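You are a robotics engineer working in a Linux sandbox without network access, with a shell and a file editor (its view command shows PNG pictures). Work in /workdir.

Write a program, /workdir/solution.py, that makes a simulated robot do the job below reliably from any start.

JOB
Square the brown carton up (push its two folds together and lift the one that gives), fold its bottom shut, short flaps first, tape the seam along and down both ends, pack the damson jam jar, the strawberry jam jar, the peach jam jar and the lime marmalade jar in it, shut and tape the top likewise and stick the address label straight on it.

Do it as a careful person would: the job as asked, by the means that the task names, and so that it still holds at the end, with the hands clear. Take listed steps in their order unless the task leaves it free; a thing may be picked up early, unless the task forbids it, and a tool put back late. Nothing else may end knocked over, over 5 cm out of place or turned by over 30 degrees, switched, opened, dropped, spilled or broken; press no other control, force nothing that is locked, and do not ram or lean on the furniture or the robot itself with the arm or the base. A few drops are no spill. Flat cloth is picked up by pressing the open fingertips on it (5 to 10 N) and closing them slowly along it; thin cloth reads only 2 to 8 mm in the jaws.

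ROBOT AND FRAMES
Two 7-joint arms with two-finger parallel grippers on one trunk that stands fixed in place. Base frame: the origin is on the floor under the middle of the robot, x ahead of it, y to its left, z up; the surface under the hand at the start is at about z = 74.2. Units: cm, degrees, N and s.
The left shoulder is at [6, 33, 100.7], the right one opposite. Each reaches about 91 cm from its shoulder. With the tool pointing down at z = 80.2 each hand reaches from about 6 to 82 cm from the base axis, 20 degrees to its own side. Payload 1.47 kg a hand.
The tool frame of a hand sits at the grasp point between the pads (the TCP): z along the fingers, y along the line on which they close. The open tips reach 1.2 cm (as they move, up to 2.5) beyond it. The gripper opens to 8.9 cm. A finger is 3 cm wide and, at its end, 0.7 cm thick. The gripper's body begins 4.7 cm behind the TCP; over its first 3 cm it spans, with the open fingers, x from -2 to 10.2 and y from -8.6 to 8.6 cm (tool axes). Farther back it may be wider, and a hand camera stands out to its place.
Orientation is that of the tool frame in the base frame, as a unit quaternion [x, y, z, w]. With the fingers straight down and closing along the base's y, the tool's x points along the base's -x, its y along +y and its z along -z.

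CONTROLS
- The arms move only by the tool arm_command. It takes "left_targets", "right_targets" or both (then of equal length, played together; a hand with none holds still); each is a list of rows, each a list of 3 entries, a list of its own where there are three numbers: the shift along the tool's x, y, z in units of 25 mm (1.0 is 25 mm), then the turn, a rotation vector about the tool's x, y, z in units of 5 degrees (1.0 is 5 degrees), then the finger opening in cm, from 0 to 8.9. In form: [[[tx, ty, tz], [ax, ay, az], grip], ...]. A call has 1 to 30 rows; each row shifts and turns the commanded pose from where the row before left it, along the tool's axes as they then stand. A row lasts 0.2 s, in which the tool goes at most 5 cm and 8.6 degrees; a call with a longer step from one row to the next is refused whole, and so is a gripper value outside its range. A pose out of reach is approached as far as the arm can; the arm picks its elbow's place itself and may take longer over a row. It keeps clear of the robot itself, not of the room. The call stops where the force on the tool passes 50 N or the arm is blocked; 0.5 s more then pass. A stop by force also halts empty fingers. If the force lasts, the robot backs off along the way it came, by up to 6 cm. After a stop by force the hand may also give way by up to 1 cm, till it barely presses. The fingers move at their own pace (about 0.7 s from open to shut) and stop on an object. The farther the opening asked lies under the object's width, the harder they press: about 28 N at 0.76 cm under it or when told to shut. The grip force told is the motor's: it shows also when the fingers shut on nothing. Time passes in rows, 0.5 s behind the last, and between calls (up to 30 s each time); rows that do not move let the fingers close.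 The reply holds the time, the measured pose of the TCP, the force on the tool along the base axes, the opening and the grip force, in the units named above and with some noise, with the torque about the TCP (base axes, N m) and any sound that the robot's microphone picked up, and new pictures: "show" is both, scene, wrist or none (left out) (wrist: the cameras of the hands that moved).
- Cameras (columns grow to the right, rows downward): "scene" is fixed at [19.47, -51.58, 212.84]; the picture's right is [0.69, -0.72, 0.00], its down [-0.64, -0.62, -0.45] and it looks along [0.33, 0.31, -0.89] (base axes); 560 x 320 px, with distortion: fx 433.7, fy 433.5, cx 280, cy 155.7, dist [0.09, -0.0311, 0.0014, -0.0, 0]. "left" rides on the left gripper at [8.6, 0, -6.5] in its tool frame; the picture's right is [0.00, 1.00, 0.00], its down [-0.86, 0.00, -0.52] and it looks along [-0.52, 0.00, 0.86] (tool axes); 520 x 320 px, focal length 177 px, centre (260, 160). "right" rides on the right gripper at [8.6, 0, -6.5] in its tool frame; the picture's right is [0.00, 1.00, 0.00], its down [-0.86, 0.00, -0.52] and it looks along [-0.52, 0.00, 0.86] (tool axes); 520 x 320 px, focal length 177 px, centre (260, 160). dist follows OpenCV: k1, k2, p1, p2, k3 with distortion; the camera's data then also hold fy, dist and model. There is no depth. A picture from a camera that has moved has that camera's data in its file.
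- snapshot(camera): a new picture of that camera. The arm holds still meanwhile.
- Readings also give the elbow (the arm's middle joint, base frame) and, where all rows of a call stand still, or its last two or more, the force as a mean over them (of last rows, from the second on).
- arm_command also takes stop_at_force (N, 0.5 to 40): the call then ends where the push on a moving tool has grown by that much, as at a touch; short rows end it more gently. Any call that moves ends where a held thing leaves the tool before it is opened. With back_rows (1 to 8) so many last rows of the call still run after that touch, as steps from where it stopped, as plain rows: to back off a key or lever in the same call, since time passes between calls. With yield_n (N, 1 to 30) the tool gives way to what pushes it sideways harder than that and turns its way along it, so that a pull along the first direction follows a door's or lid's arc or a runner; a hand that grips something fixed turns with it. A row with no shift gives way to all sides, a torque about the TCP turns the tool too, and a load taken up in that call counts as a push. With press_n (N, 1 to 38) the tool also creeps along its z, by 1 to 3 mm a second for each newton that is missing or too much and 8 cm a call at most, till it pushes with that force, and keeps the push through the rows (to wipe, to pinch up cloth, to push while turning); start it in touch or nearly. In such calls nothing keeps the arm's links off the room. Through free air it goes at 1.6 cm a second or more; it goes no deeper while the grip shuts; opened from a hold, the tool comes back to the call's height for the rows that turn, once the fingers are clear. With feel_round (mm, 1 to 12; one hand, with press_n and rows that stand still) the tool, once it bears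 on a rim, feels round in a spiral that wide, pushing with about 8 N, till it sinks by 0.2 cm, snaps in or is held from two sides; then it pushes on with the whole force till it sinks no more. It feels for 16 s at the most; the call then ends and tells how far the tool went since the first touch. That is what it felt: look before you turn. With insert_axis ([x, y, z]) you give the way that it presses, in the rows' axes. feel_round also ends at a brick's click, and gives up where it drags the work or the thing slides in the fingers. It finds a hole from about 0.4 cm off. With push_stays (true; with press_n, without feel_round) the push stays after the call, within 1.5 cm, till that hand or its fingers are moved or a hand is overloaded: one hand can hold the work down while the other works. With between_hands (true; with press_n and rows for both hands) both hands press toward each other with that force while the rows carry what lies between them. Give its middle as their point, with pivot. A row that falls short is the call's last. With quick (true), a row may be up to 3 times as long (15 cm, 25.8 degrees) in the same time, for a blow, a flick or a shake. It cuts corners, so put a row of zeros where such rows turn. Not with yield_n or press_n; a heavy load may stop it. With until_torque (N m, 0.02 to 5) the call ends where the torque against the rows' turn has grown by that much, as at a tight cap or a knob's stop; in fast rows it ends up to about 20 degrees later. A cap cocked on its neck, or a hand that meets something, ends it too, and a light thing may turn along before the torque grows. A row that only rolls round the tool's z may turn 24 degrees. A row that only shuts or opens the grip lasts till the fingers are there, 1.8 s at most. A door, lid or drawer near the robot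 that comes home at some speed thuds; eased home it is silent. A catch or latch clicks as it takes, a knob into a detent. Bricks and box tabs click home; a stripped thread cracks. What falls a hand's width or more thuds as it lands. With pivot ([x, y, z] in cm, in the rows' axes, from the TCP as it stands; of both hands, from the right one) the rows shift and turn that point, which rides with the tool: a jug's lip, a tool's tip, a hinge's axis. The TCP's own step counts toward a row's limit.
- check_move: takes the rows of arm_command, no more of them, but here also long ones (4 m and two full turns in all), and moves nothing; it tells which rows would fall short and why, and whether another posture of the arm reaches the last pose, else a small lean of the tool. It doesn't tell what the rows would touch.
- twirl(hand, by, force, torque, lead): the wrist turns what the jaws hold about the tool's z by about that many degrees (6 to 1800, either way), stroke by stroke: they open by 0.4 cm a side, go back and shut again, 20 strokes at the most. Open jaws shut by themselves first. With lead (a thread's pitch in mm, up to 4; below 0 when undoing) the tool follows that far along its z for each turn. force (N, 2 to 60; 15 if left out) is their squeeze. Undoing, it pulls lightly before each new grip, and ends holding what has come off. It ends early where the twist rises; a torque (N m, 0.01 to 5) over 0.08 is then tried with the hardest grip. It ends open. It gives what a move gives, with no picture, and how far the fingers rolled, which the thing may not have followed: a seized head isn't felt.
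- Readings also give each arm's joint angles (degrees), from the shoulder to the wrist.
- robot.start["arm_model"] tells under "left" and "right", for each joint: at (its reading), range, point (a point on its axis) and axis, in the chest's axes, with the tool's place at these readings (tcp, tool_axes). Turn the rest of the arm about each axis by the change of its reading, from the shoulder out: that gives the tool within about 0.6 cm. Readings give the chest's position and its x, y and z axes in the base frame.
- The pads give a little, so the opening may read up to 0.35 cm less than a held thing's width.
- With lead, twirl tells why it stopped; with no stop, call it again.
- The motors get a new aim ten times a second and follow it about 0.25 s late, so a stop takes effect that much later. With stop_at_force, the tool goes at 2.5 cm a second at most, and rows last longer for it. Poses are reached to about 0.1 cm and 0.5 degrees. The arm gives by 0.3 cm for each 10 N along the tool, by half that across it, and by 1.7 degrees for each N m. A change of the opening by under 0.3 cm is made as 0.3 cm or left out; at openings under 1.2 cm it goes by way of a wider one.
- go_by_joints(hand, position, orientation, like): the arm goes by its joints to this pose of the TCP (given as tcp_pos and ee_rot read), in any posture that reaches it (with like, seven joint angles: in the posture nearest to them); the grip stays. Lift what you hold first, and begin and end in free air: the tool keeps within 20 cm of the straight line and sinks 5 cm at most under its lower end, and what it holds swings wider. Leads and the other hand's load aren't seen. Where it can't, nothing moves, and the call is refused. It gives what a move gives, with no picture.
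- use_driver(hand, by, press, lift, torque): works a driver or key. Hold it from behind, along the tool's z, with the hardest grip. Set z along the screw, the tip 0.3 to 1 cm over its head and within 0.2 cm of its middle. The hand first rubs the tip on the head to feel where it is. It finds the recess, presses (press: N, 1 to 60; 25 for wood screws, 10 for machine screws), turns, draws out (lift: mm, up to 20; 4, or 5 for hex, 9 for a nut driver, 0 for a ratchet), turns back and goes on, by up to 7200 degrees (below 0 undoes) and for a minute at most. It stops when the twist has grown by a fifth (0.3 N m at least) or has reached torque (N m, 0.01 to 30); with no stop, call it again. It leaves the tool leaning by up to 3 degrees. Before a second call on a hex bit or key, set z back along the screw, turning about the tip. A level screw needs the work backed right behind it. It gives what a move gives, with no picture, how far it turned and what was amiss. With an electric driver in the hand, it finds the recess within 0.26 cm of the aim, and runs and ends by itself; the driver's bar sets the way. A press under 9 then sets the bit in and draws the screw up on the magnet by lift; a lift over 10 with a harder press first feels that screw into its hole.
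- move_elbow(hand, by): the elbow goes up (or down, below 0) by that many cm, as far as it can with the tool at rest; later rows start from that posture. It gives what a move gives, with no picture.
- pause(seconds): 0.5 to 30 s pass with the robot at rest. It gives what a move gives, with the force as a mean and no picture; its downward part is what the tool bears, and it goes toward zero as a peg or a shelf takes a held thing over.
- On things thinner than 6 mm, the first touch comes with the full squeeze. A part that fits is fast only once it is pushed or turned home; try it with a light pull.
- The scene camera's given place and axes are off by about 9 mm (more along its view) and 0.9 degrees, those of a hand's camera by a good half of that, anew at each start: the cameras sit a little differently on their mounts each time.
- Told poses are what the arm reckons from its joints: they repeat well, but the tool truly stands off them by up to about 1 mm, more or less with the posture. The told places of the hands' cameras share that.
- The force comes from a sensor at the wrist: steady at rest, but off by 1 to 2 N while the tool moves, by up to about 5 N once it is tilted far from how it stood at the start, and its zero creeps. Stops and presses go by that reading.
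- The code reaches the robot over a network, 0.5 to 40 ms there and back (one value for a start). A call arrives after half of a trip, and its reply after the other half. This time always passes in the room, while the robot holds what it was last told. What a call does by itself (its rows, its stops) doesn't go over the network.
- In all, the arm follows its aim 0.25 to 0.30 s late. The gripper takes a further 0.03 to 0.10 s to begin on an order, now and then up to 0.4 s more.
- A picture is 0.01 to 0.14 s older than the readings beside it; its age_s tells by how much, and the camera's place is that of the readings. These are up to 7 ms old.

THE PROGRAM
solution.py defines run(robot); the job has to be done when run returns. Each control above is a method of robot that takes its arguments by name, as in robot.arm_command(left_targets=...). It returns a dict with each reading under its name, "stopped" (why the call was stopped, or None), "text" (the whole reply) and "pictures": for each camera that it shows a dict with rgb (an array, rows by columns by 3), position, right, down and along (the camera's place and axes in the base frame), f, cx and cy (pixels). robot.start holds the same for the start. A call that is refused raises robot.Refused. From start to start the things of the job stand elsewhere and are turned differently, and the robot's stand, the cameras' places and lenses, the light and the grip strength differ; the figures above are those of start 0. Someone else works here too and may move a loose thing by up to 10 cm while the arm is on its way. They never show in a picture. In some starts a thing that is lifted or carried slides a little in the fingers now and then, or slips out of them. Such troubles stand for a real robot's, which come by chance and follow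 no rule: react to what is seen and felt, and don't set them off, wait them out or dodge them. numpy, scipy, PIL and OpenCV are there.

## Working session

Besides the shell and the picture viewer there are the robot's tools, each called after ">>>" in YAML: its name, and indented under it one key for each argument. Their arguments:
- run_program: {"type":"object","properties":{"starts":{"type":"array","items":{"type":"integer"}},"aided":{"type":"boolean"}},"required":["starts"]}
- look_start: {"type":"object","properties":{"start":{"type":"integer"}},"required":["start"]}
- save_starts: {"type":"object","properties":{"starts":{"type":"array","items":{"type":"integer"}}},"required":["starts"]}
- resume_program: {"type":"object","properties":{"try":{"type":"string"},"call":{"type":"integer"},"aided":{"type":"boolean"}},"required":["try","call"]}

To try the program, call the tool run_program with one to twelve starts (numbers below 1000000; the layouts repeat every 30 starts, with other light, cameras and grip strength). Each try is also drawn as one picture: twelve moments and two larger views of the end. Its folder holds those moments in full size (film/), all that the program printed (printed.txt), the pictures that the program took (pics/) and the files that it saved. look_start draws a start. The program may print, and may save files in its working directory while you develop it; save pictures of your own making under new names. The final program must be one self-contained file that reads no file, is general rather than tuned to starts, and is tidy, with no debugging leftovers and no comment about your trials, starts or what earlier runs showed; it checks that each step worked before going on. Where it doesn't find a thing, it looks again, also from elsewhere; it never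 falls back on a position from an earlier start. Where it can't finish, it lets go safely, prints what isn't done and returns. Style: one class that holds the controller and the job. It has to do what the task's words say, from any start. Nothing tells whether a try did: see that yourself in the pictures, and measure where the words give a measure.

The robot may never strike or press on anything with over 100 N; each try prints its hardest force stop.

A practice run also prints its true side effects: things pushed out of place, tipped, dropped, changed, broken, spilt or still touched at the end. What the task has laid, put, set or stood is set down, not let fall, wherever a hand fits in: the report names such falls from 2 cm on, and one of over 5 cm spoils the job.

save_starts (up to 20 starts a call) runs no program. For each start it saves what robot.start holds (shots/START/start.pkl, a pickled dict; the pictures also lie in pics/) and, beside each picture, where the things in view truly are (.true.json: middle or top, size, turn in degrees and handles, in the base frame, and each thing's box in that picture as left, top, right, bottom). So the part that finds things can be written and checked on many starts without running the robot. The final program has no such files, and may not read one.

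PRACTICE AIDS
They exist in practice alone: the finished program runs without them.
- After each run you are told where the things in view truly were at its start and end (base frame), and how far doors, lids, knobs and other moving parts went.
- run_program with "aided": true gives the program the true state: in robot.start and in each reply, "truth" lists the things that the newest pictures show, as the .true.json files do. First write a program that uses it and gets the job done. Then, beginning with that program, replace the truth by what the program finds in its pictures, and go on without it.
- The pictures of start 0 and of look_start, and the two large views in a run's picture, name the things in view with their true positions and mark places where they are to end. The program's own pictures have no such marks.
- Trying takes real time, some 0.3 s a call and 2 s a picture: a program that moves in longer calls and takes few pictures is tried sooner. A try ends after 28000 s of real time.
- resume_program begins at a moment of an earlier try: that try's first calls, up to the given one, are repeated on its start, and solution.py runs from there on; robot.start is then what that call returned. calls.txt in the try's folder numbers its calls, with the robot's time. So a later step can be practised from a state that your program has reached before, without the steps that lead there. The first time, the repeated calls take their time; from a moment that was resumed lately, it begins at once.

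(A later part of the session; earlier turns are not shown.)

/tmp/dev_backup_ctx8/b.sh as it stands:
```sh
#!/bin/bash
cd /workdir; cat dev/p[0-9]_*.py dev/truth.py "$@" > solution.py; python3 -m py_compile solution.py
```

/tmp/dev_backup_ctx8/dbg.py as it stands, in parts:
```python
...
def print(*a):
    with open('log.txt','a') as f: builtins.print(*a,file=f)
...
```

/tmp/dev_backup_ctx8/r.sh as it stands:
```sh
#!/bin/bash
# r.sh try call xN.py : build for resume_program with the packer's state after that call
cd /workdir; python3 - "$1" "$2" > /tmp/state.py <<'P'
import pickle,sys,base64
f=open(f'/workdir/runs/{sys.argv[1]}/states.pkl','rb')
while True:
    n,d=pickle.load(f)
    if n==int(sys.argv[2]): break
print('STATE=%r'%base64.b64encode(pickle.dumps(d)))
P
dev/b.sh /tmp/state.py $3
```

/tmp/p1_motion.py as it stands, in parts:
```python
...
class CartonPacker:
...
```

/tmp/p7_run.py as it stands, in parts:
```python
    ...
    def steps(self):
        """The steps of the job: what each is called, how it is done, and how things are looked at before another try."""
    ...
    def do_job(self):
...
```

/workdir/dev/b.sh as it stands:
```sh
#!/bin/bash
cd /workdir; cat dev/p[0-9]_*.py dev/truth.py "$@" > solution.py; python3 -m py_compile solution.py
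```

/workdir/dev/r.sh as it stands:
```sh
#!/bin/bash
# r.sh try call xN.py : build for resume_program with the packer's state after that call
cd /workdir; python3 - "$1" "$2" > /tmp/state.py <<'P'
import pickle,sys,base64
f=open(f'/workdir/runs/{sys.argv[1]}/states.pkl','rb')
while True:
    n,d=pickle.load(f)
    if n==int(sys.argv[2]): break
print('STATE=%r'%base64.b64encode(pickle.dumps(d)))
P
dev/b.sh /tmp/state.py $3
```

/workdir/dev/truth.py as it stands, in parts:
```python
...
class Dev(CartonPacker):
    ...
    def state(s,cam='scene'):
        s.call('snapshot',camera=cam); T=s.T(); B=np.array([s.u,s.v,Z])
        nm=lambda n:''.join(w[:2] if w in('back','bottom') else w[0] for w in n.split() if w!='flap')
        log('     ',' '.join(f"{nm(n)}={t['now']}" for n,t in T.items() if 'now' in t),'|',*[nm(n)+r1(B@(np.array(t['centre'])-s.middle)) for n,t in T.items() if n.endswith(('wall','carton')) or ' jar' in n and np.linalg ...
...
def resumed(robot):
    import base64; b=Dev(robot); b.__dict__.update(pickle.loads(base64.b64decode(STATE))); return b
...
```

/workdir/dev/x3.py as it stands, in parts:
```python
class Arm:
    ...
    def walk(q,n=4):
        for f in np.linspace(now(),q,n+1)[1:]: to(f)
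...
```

>>> resume_program:
  try: "085_start211"
  call: 348
  aided: true

```text
start 211: the program crashed; ended at 623 s after 0 calls; force stops 0; side effects: jp lime is still touched; picture: runs/086_start211/film.png
truly, at the start (base frame, cm): damson jam jar middle [42.0, 15.0, 77.1], turned 100.0 degrees; brown carton inside top [51.0, -16.0, 81.5], turned -90.0 degrees; strawberry jam jar middle [50.8, 21.0, 77.1], turned 45.0 degrees; peach jam jar middle [43.5, 6.2, 77.1], turned -52.0 degrees; lime marmalade jar middle [57.2, 4.9, 77.1], turned -112.0 degrees; address label middle [66.0, 8.0, 81.5], turned -90.0 degrees; brown carton left bottom flap middle [47.3, -13.0, 75.0], turned to 0.0 degrees (shut 90.0, open 0.0); brown carton front bottom flap middle [46.9, -16.0, 74.4], turned to 0.0 degrees (shut 90.0, open 0.0); brown carton left wall middle [55.0, -13.0, 75.0], turned to 2.0 degrees (shut 90.0, open 0.0); brown carton back bottom flap middle [46.9, -30.0, 75.3], turned to 0.0 degrees (shut 90.0, open 0.0); brown carton back wall middle [55.0, -30.0, 75.3], turned to 178.0 degrees (shut 90.0, open 0.0); brown carton left top flap middle [62.7, -13.0, 75.0], turned to 0.0 degrees (shut 90.0, open 0.0); brown carton front top flap middle [63.1, -16.0, 74.4], turned to 0.0 degrees (shut 90.0, open 0.0); brown carton back top flap middle [63.1, -30.0, 75.3], turned to 0.0 degrees (shut 90.0, open 0.0); label feeder middle [68.6, 8.0, 77.7], turned -90.0 degrees
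truly, at the end (base frame, cm): brown carton middle [65.0, -14.7, 78.9], turned -41.0 degrees; damson jam jar middle [59.2, -15.3, 78.0], turned 66.0 degrees; brown carton inside top [60.3, -20.2, 75.0], turned -41.0 degrees; strawberry jam jar middle [65.9, -21.3, 78.0], turned 40.0 degrees; peach jam jar middle [55.1, -19.2, 78.0], turned -49.0 degrees; lime marmalade jar middle [59.2, -23.1, 94.6], turned -68.0 degrees; address label middle [66.0, 8.0, 81.5], turned -90.0 degrees; brown carton back top flap middle [54.6, -27.4, 86.5], turned to -33.5 degrees (shut 90.0, open 0.0); brown carton left top flap middle [52.6, -13.6, 86.7], turned to -1.4 degrees (shut 90.0, open 0.0); brown carton right top flap middle [68.2, -27.0, 86.7], turned to -1.4 degrees (shut 90.0, open 0.0); brown carton front top flap middle [66.1, -13.5, 86.7], turned to -27.1 degrees (shut 90.0, open 0.0); brown carton back wall middle [55.9, -25.9, 78.9], turned to 91.4 degrees (shut 90.0, open 0.0); brown carton left wall middle [52.7, -13.7, 78.9], turned to 88.6 degrees (shut 90.0, open 0.0); brown carton right wall middle [68.2, -26.9, 78.9], turned to 88.6 degrees (shut 90.0, open 0.0); brown carton back bottom flap middle [58.2, -23.2, 74.4], turned to 90.0 degrees (shut 90.0, open 0.0); brown carton right bottom flap middle [65.4, -24.7, 74.7], turned to 89.7 degrees (shut 90.0, open 0.0)
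truly, parts that move: brown carton left bottom flap turns from 90 (shut) to 0 (open) degrees: 0 at the start, 0 to 102.5 on the way, 89.6 at the end; brown carton front bottom flap turns from 90 (shut) to 0 (open) degrees: 0 at the start, -0.1 to 90.3 on the way, 90 at the end; brown carton left wall turns from 90 (shut) to 0 (open) degrees: 2 at the start, 2 to 135 on the way, 88.6 at the end; brown carton back bottom flap turns from 90 (shut) to 0 (open) degrees: 0 at the start, 0 to 90.3 on the way, 90 at the end; brown carton back wall turns from 90 (shut) to 0 (open) degrees: 178 at the start, 45 to 178 on the way, 91.4 at the end; brown carton left top flap turns from 90 (shut) to 0 (open) degrees: 0 at the start, -2.6 to 0 on the way, -1.4 at the end; brown carton front top flap turns from 90 (shut) to 0 (open) degrees: 0 at the start, -62.4 to 1.3 on the way, -27.1 at the end; brown carton back top flap turns from 90 (shut) to 0 (open) degrees: 0 at the start, -60.6 to 2.5 on the way, -33.5 at the end
Traceback (most recent call last):
  File "solution.py", line 1808, in run
    b.do_job(); b.state()
    ~~~~~~~~^^
  File "solution.py", line 1733, in do_job
    self.attempt(*steps[0][1:])
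    ~~~~~~~~~~~~^^^^^^^^^^^^^^^
  File "solution.py", line 1697, in attempt
    return step()
  File "solution.py", line 1502, in pack_jar
    self.move(right=[self.raised('right', self.pose('right'), 99), (pose[0] - 19 * way_in, pose[1])], step=3.5, turn=6)
    ~~~~~~~~~^^^^^^^^^^^^^^^^^^^^^^^^^^^^^^^^^^^^^^^^^^^^^^^^^^^^^^^^^^^^^^^^^^^^^^^^^^^^^^^^^^^^^^^^^^^^^^^^^^^^^^^^^^
  File "solution.py", line 408, in move
    reply = self.call('arm_command', **{hand + '_targets': self.rows_of(part) for hand, part in parts.items()},
  File "solution.py", line 1752, in call
    with open('states.pkl','ab') as f: pickle.dump((s.ncall,{k:v for k,v in s.__dict__.items() if k not in('robot','reading','overview','peek','heard')}),f)
                                       ~~~~~~~~~~~^^^^^^^^^^^^^^^^^^^^^^^^^^^^^^^^^^^^^^^^^^^^^^^^^^^^^^^^^^^^^^^^^^^^^^^^^^^^^^^^^^^^^^^^^^^^^^^^^^^^^^^^^^
AttributeError: Can't get local object 'run.<locals>.<lambda>'
```

```bash
cd /workdir && cat > dev/x2.py <<'E'
def run(robot):
    b=resumed(robot); b.peek=('jar down','shut','cut','laid')
    Dev.steps=lambda s: CartonPacker.steps(s)[10:]
    b.do_job(); b.state()
E
dev/r.sh 085_start211 348 dev/x2.py
```

```text
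(no output)
```

>>> resume_program:
  try: "085_start211"
  call: 348
  aided: true

```text
start 211: the program ran to its end; ended at 1012 s after 208 calls; force stops 0; side effects: none; picture: runs/087_start211/film.png
truly, at the start (base frame, cm): damson jam jar middle [42.0, 15.0, 77.1], turned 100.0 degrees; brown carton inside top [51.0, -16.0, 81.5], turned -90.0 degrees; strawberry jam jar middle [50.8, 21.0, 77.1], turned 45.0 degrees; peach jam jar middle [43.5, 6.2, 77.1], turned -52.0 degrees; lime marmalade jar middle [57.2, 4.9, 77.1], turned -112.0 degrees; address label middle [66.0, 8.0, 81.5], turned -90.0 degrees; brown carton left bottom flap middle [47.3, -13.0, 75.0], turned to 0.0 degrees (shut 90.0, open 0.0); brown carton front bottom flap middle [46.9, -16.0, 74.4], turned to 0.0 degrees (shut 90.0, open 0.0); brown carton left wall middle [55.0, -13.0, 75.0], turned to 2.0 degrees (shut 90.0, open 0.0); brown carton back bottom flap middle [46.9, -30.0, 75.3], turned to 0.0 degrees (shut 90.0, open 0.0); brown carton back wall middle [55.0, -30.0, 75.3], turned to 178.0 degrees (shut 90.0, open 0.0); brown carton left top flap middle [62.7, -13.0, 75.0], turned to 0.0 degrees (shut 90.0, open 0.0); brown carton front top flap middle [63.1, -16.0, 74.4], turned to 0.0 degrees (shut 90.0, open 0.0); brown carton back top flap middle [63.1, -30.0, 75.3], turned to 0.0 degrees (shut 90.0, open 0.0); label feeder middle [68.6, 8.0, 77.7], turned -90.0 degrees
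truly, at the end (base frame, cm): brown carton middle [64.2, -11.0, 78.9], turned -38.0 degrees; address label middle [59.7, -16.6, 83.7], turned -127.0 degrees; brown carton back top flap middle [57.8, -19.7, 83.5], turned to 90.0 degrees (shut 90.0, open 0.0); brown carton back wall middle [55.7, -22.6, 78.9], turned to 91.4 degrees (shut 90.0, open 0.0); brown carton left top flap middle [54.7, -12.7, 83.1], turned to 89.7 degrees (shut 90.0, open 0.0); brown carton front top flap middle [62.0, -13.8, 83.5], turned to 90.0 degrees (shut 90.0, open 0.0); brown carton right wall middle [68.0, -23.0, 78.9], turned to 88.6 degrees (shut 90.0, open 0.0); red tape gun middle [58.8, -53.4, 76.9], turned 5.0 degrees; brown carton left wall middle [51.8, -10.6, 78.9], turned to 88.6 degrees (shut 90.0, open 0.0)
truly, parts that move: brown carton left bottom flap turns from 90 (shut) to 0 (open) degrees: 0 at the start, 0 to 89.7 on the way, 89.7 at the end; brown carton front bottom flap turns from 90 (shut) to 0 (open) degrees: 0 at the start, 0 to 90 on the way, 90 at the end; brown carton left wall turns from 90 (shut) to 0 (open) degrees: 2 at the start, 2 to 88.7 on the way, 88.6 at the end; brown carton back bottom flap turns from 90 (shut) to 0 (open) degrees: 0 at the start, 0 to 90 on the way, 90 at the end; brown carton back wall turns from 90 (shut) to 0 (open) degrees: 178 at the start, 91.3 to 178 on the way, 91.4 at the end; brown carton left top flap turns from 90 (shut) to 0 (open) degrees: 0 at the start, -1.4 to 90.5 on the way, 89.7 at the end; brown carton front top flap turns from 90 (shut) to 0 (open) degrees: 0 at the start, -29.5 to 90.3 on the way, 90 at the end; brown carton back top flap turns from 90 (shut) to 0 (open) degrees: 0 at the start,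 -33.5 to 90.3 on the way, 90 at the end
```

```bash
cd /workdir && cat dev/final.py && python3 dev/final.py && wc -l solution.py && awk 'length>125{print FILENAME":"FNR": "length}' dev/p*.py && python3 - <<'E'
import re,ast
s=open('/workdir/solution.py').read()
t=ast.parse(s)
names=set()
for n in ast.walk(t):
    if isinstance(n,ast.FunctionDef): names.add(n.name)
for n in t.body:
    if isinstance(n,ast.Assign):
        for m in ast.walk(n.targets[0]):
            if isinstance(m,ast.Name): names.add(m.id)
for a in set(re.findall(r'self\.(\w+)',s)): names.add(a)
print([n for n in names if len(re.findall(r'\b'+n+r'\b',s))<2])
E
python3 -m pyflakes solution.py 2>&1 | head; python3 -m pycodestyle --max-line-length=130 solution.py 2>&1 | head; cat dev/p0_shapes.py
```

```text
# the finished program: the parts without their marks
import glob,re
s=''.join(open(f).read() for f in sorted(glob.glob('/workdir/dev/p[0-9]_*.py')))
s=s.replace("\n    def mark(self, tag, *values):\n        pass\n","")
s=re.sub(r"(?m)^ *self\.mark\(.*\n","",s)
s=s.rstrip()+"\n\n\ndef run(robot):\n    CartonPacker(robot).do_job()\n"
s=re.sub(r"\n\n\n+(?=    )","\n\n",s); s=re.sub(r"\n{4,}","\n\n\n",s); s=re.sub(r"(?<=\S)\n(    # -----)",r"\n\n\1",s)
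assert 'mark' not in s
open('/workdir/solution.py','w').write(s); compile(s,'solution.py','exec'); print(len(s.split('\n')),'lines')
1685 lines
1684 solution.py
dev/p0_head.py:66: 131
dev/p0_shapes.py:23: 135
dev/p0_shapes.py:24: 134
dev/p0_shapes.py:84: 131
dev/p0_shapes.py:126: 129
dev/p1_motion.py:172: 127
dev/p2_vision.py:24: 126
dev/p2_vision.py:80: 131
dev/p2_vision.py:122: 127
dev/p2_vision.py:214: 133
dev/p2_vision.py:252: 127
dev/p2_vision.py:299: 132
dev/p3_box.py:50: 127
dev/p3_box.py:93: 130
dev/p3_box.py:168: 126
dev/p3_box.py:172: 127
dev/p3_box.py:291: 130
dev/p3_box.py:328: 129
dev/p4_tape.py:20: 134
dev/p4_tape.py:135: 128
dev/p4_tape.py:176: 127
dev/p5_jars.py:8: 132
dev/p5_jars.py:61: 126
dev/p6_label.py:21: 128
dev/p6_label.py:43: 126
dev/p6_label.py:106: 134
dev/p7_run.py:110: 133
['run', '__init__']
python3.13: No module named pyflakes
python3.13: No module named pycodestyle
# A solid is a set of points that stands for its convex hull, and a shape is a list of solids.

def block(middle, half, axes=np.eye(3)):
    return middle + (np.array(list(itertools.product((-1, 1), repeat=3))) * half) @ axes.T


def drum(middle, radius, half_height):
    return np.array([middle + radius * heading(a) + z * Z for a in range(0, 360, 10) for z in (-half_height, half_height)])


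def placed(shape, place, axes):
    return [place + solid @ axes.T for solid in shape]


def carton_shape(stance, skew, leans):
    """The carton about its middle, with its end walls `skew` out of square.

    `leans` tells, for its bottom and its top, how far the short flaps, the near and the far long flap lean in.
    """
    if stance == 'flat':
        return [block(-0.1 * Z, [FLAT_HALF_LENGTH, LONG_HINGE + FLAP, 0.45])]
    shape = []
    for out, apart, half, hinge, which in ((X, HALF_LENGTH, HALF_WIDTH, SHORT_HINGE, 0), (-X, HALF_LENGTH, HALF_WIDTH, SHORT_HINGE, 0),
                                           (-Y, HALF_WIDTH, HALF_LENGTH, LONG_HINGE, 1), (Y, HALF_WIDTH, HALF_LENGTH, LONG_HINGE, 2)):
        along = np.cross(Z, out)
        shape.append(block((apart + CARD / 2) * out, [half + CARD, CARD / 2, LONG_HINGE], np.column_stack([along, out, Z])))
        for end, lean in zip((-Z, Z), leans[:, which]):
            flap, face = cos(lean) * end - sin(lean) * out, sin(lean) * end + cos(lean) * out
            shape.append(block(apart * out + hinge * end + FLAP / 2 * flap + CARD / 2 * face, [half, CARD / 2, FLAP / 2],
                               np.column_stack([along, face, flap])))
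    turn = turned(X, {'upright': 0, 'lying': 90, 'on flaps': 180}[stance])
    return placed(shape, np.zeros(3), turn @ np.column_stack([X, sin(skew) * X + cos(skew) * Y, Z]))


def gun_shape():
    """The red parts of the tape gun: the core of its roll and its handle."""
    return [drum(GUN_ROLL + 2.6 * Z, 3.7, 0.05), block([-9.2, GUN_GRIP[1], GUN_GRIP[2]], [6.1, 1.05, 1.4])]


def hand_shape(opening):
    """The two fingers, their links, and then the rest of the hand."""
    return ([block([0, side * (opening / 2 + 0.8), finger_reach(opening) - 3], [1.9, 1.3, 3.5]) for side in (-1, 1)]
            + [block([0, side * (opening / 4 + 4), -4.5], [2.2, 2.6, 2.2]) for side in (-1, 1)]
            + [block([0, 0, -16], [5, 6, 11.5]), block([8, 0, -7.5], [3, 5, 2.5])])


def hand_outline(opening):
    """Points on the outside of a hand and its wrist."""
    tip, links = finger_reach(opening), 5 + 3.6 * opening / 8.9
    parts = [((-1.5, 1.5), (opening / 2 + 0.7,), (tip,)), ((-1.5, 1.5), (opening / 2 + 1.2,), tip - np.arange(1.5, 6, 1.5)),
             ((-1.8, 1.8), (links,), (-4.3, -6)), ((-2.3, 2.3), (0, 2.6, 5.2), (-4.7,)), ((-6,), (2,), (-9, -12)),
             ((-3.8, 0, 3.8), (0, 4), (-9, -12, -15)), ((7, 10.2), (0, 2.3, 4.5), (-5.5, -9)),
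             ((-4.8, 0, 4.8), (0, 4.5), (-18, -21, -24, -27))]
    return np.array([(x, side * y, z) for part in parts for x, y, z in itertools.product(*part) for side in (-1, 1)])


def project(view, points):
    local = (points - view['place']) @ view['axes']
    return view['centre'] + view['f'] * local[..., :2] / np.maximum(local[..., 2:], 0.5)


def rays(view, pixels):
    return np.insert((pixels - view['centre']) / view['f'], 2, 1, axis=-1) @ view['axes'].T


def on_level(view, pixels, height):
    """Where the rays through some pixels meet a level plane."""
    along = rays(view, pixels)
    return view['place'] + along * (height - view['place'][2]) / np.minimum(along[..., 2:], -1e-3)


def drawn(view, shape):
    """How much of each pixel a shape covers."""
    rows, columns = view['hsv'].shape[:2]
    canvas = np.zeros((2 * rows, 2 * columns), np.uint8)
    for solid in shape:
        if ((solid - view['place']) @ view['axes'][:, 2]).max() > 1:
            cv2.fillConvexPoly(canvas, cv2.convexHull(np.int32(32 * project(view, solid) - 8)), 255, shift=4)
    return cv2.resize(canvas, (columns, rows), interpolation=cv2.INTER_AREA).astype(np.float32) / 255


def coloured(view, colour):
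    hue, saturation, value = cv2.split(view['hsv'])
    return np.any([((hue - first) % 360 < last - first) & (saturation >= palest) & (saturation * value >= chroma) & (value > least)
                   for first, last, palest, chroma, least in COLOURS[colour]], axis=0)


def colourless(view):
    return (view['hsv'][..., 1] < 0.24) & (view['hsv'][..., 2] > 0.12)


def whitening(pixels):
    """The factors for red, green and blue that make most of some pixels grey, leaving out the darkest and the brightest."""
    pixels = pixels[(pixels.min(-1) > 0.1) & (pixels.max(-1) < 0.95)]
    return np.float32(np.median(pixels.mean(1, keepdims=True) / pixels, axis=0))


def balanced(rgb, white):
    """Hue and saturation as under white light, and brightness. An overexposed colour counts as its pixel's strongest."""
    whitened = rgb * white
    hsv = cv2.cvtColor(np.where(rgb > 0.97, whitened.max(-1, keepdims=True), whitened), cv2.COLOR_RGB2HSV)
    return np.dstack([hsv[..., :2], rgb.max(-1)])


def grown(mask, pixels):
    return cv2.dilate(mask.astype(np.uint8), np.ones((2 * pixels + 1,) * 2, np.uint8)) > 0


def patches(mask, least):
    """The pixels of each connected patch of a mask, the largest first."""
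    _, labels, stats, _ = cv2.connectedComponentsWithStats(grown(~grown(~mask, 1), 1).astype(np.uint8))
    order = [index for index in 1 + np.argsort(-stats[1:, 4]) if stats[index, 4] >= least]
    return [np.argwhere(labels == index)[:, ::-1] + 0.5 for index in order]


def corrected(view, error):
    """A view with its camera shifted along, and turned about, its own axes."""
    return {**view, 'place': view['place'] + view['axes'] @ error[:3],
            'axes': view['axes'] @ cv2.Rodrigues(np.radians(error[3:]))[0]}


def mount_errors(views):
    """How the hands' cameras must sit on their mounts for the rays to the same spots in different views to meet."""
    def gaps(one, other, pixels, other_pixels):
        base = unit(other['place'] - one['place'])
        a, b = (along / np.linalg.norm(along, axis=1, keepdims=True) for along in (rays(one, pixels), rays(other, other_pixels)))
        across_a, across_b = np.cross(base, a), np.cross(base, b)
        return one['f'] * (across_a * b).sum(1) / np.sqrt((across_a ** 2 + across_b ** 2).sum(1))

    def misfit(errors):
        true = [corrected(view, errors[:6] if view['hand'] == 'left' else errors[6:]) for view in views]
        return np.concatenate([gaps(true[i], true[j], a, b) for i, j, a, b in pairs] + [0.5 * errors])

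    finder, pairs = cv2.SIFT_create(contrastThreshold=0.01, enable_precise_upscale=True), []
    spots = [finder.detectAndCompute(np.uint8(255 * view['rgb'].mean(2)), np.uint8(view['clear'])) for view in views]
    for i, j in itertools.combinations(range(len(views)), 2):
        alike = [spots[i][0][best.queryIdx].pt + spots[j][0][best.trainIdx].pt
                 for best, second in cv2.BFMatcher().knnMatch(spots[i][1], spots[j][1], k=2)
                 if best.distance < 0.75 * second.distance]
        if len(alike) >= 8 and np.linalg.norm(views[i]['place'] - views[j]['place']) > 5:
            a, b = np.hsplit(np.array(alike) + 0.5, 2)
            near = abs(gaps(views[i], views[j], a, b)) < 8
            pairs.append((i, j, a[near], b[near]))
    errors = np.zeros(12)
    for scale in (2, 0.3):
        errors = least_squares(misfit, errors, loss='cauchy', f_scale=scale).x
    return {'left': errors[:6], 'right': errors[6:]}


def fit(targets, model, guess, spread, blurs=(12, 5, 2)):
    """The values with which a model's outlines lie best on what pictures show, and how well they agree (0 to 1).

    A target is (pixels that show the thing, pixels that count); the model gives a drawing for each target.
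    `spread` says how far the values may be from the guess, in cm or degrees.
    """
    def misfit(values, blur):
        parts = [cv2.resize((drawing - seen) * counts, None, fx=1.5 / blur, fy=1.5 / blur, interpolation=cv2.INTER_AREA)
                 for drawing, (seen, counts) in zip(model(values), targets)]
        parts = [cv2.GaussianBlur(part, (0, 0), 1.5).ravel() for part in parts]
        return np.r_[np.concatenate(parts) * np.sqrt(blur), (values - guess) / spread]

    best = np.array(guess, float)
    for blur in blurs:
        steps = np.eye(len(best)) * 0.2 * np.sqrt(blur)
        for _ in range(6):
            slopes = np.column_stack([(misfit(best + step, blur) - misfit(best - step, blur)) / (2 * step.max())
                                      for step in steps])
            change = np.linalg.lstsq(slopes, -misfit(best, blur), rcond=None)[0]
            best += change
            if np.abs(change).max() < 0.02 * blur:
                break
    both = either = 0
    for drawing, (seen, counts) in zip(model(best), targets):
        inside = drawing > 0.5
        near = grown(inside, 1 + int(0.1 * np.sqrt(inside.sum()))) & counts
        both += (inside & seen & counts).sum()
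        either += max(((inside | seen) & near).sum(), 0.4 * inside.sum(), 30)
    return best, both / either
```

```bash
cd /workdir && grep -n '.\{121,\}' dev/p*.py | grep -v 'self.mark(' | cut -d: -f1,2 | sed 's#dev/##' | awk -F: '{a[$1]=a[$1]" "$2} END{for(k in a)print k,a[k]}'; grep -c '.\{121,\}' solution.py
```

```text
p0_head.py  55 66
p3_box.py  50 93 168 172 240 291 309 328
p1_motion.py  171 172
p2_vision.py  24 80 81 122 164 214 232 252 292 299
p7_run.py  88 95 110
p5_jars.py  8 13 17 18 30 61 91 121
p4_tape.py  20 41 135 176
p6_label.py  21 31 43
p0_shapes.py  8 23 24 26 29 50 84 93 99 126
50
```

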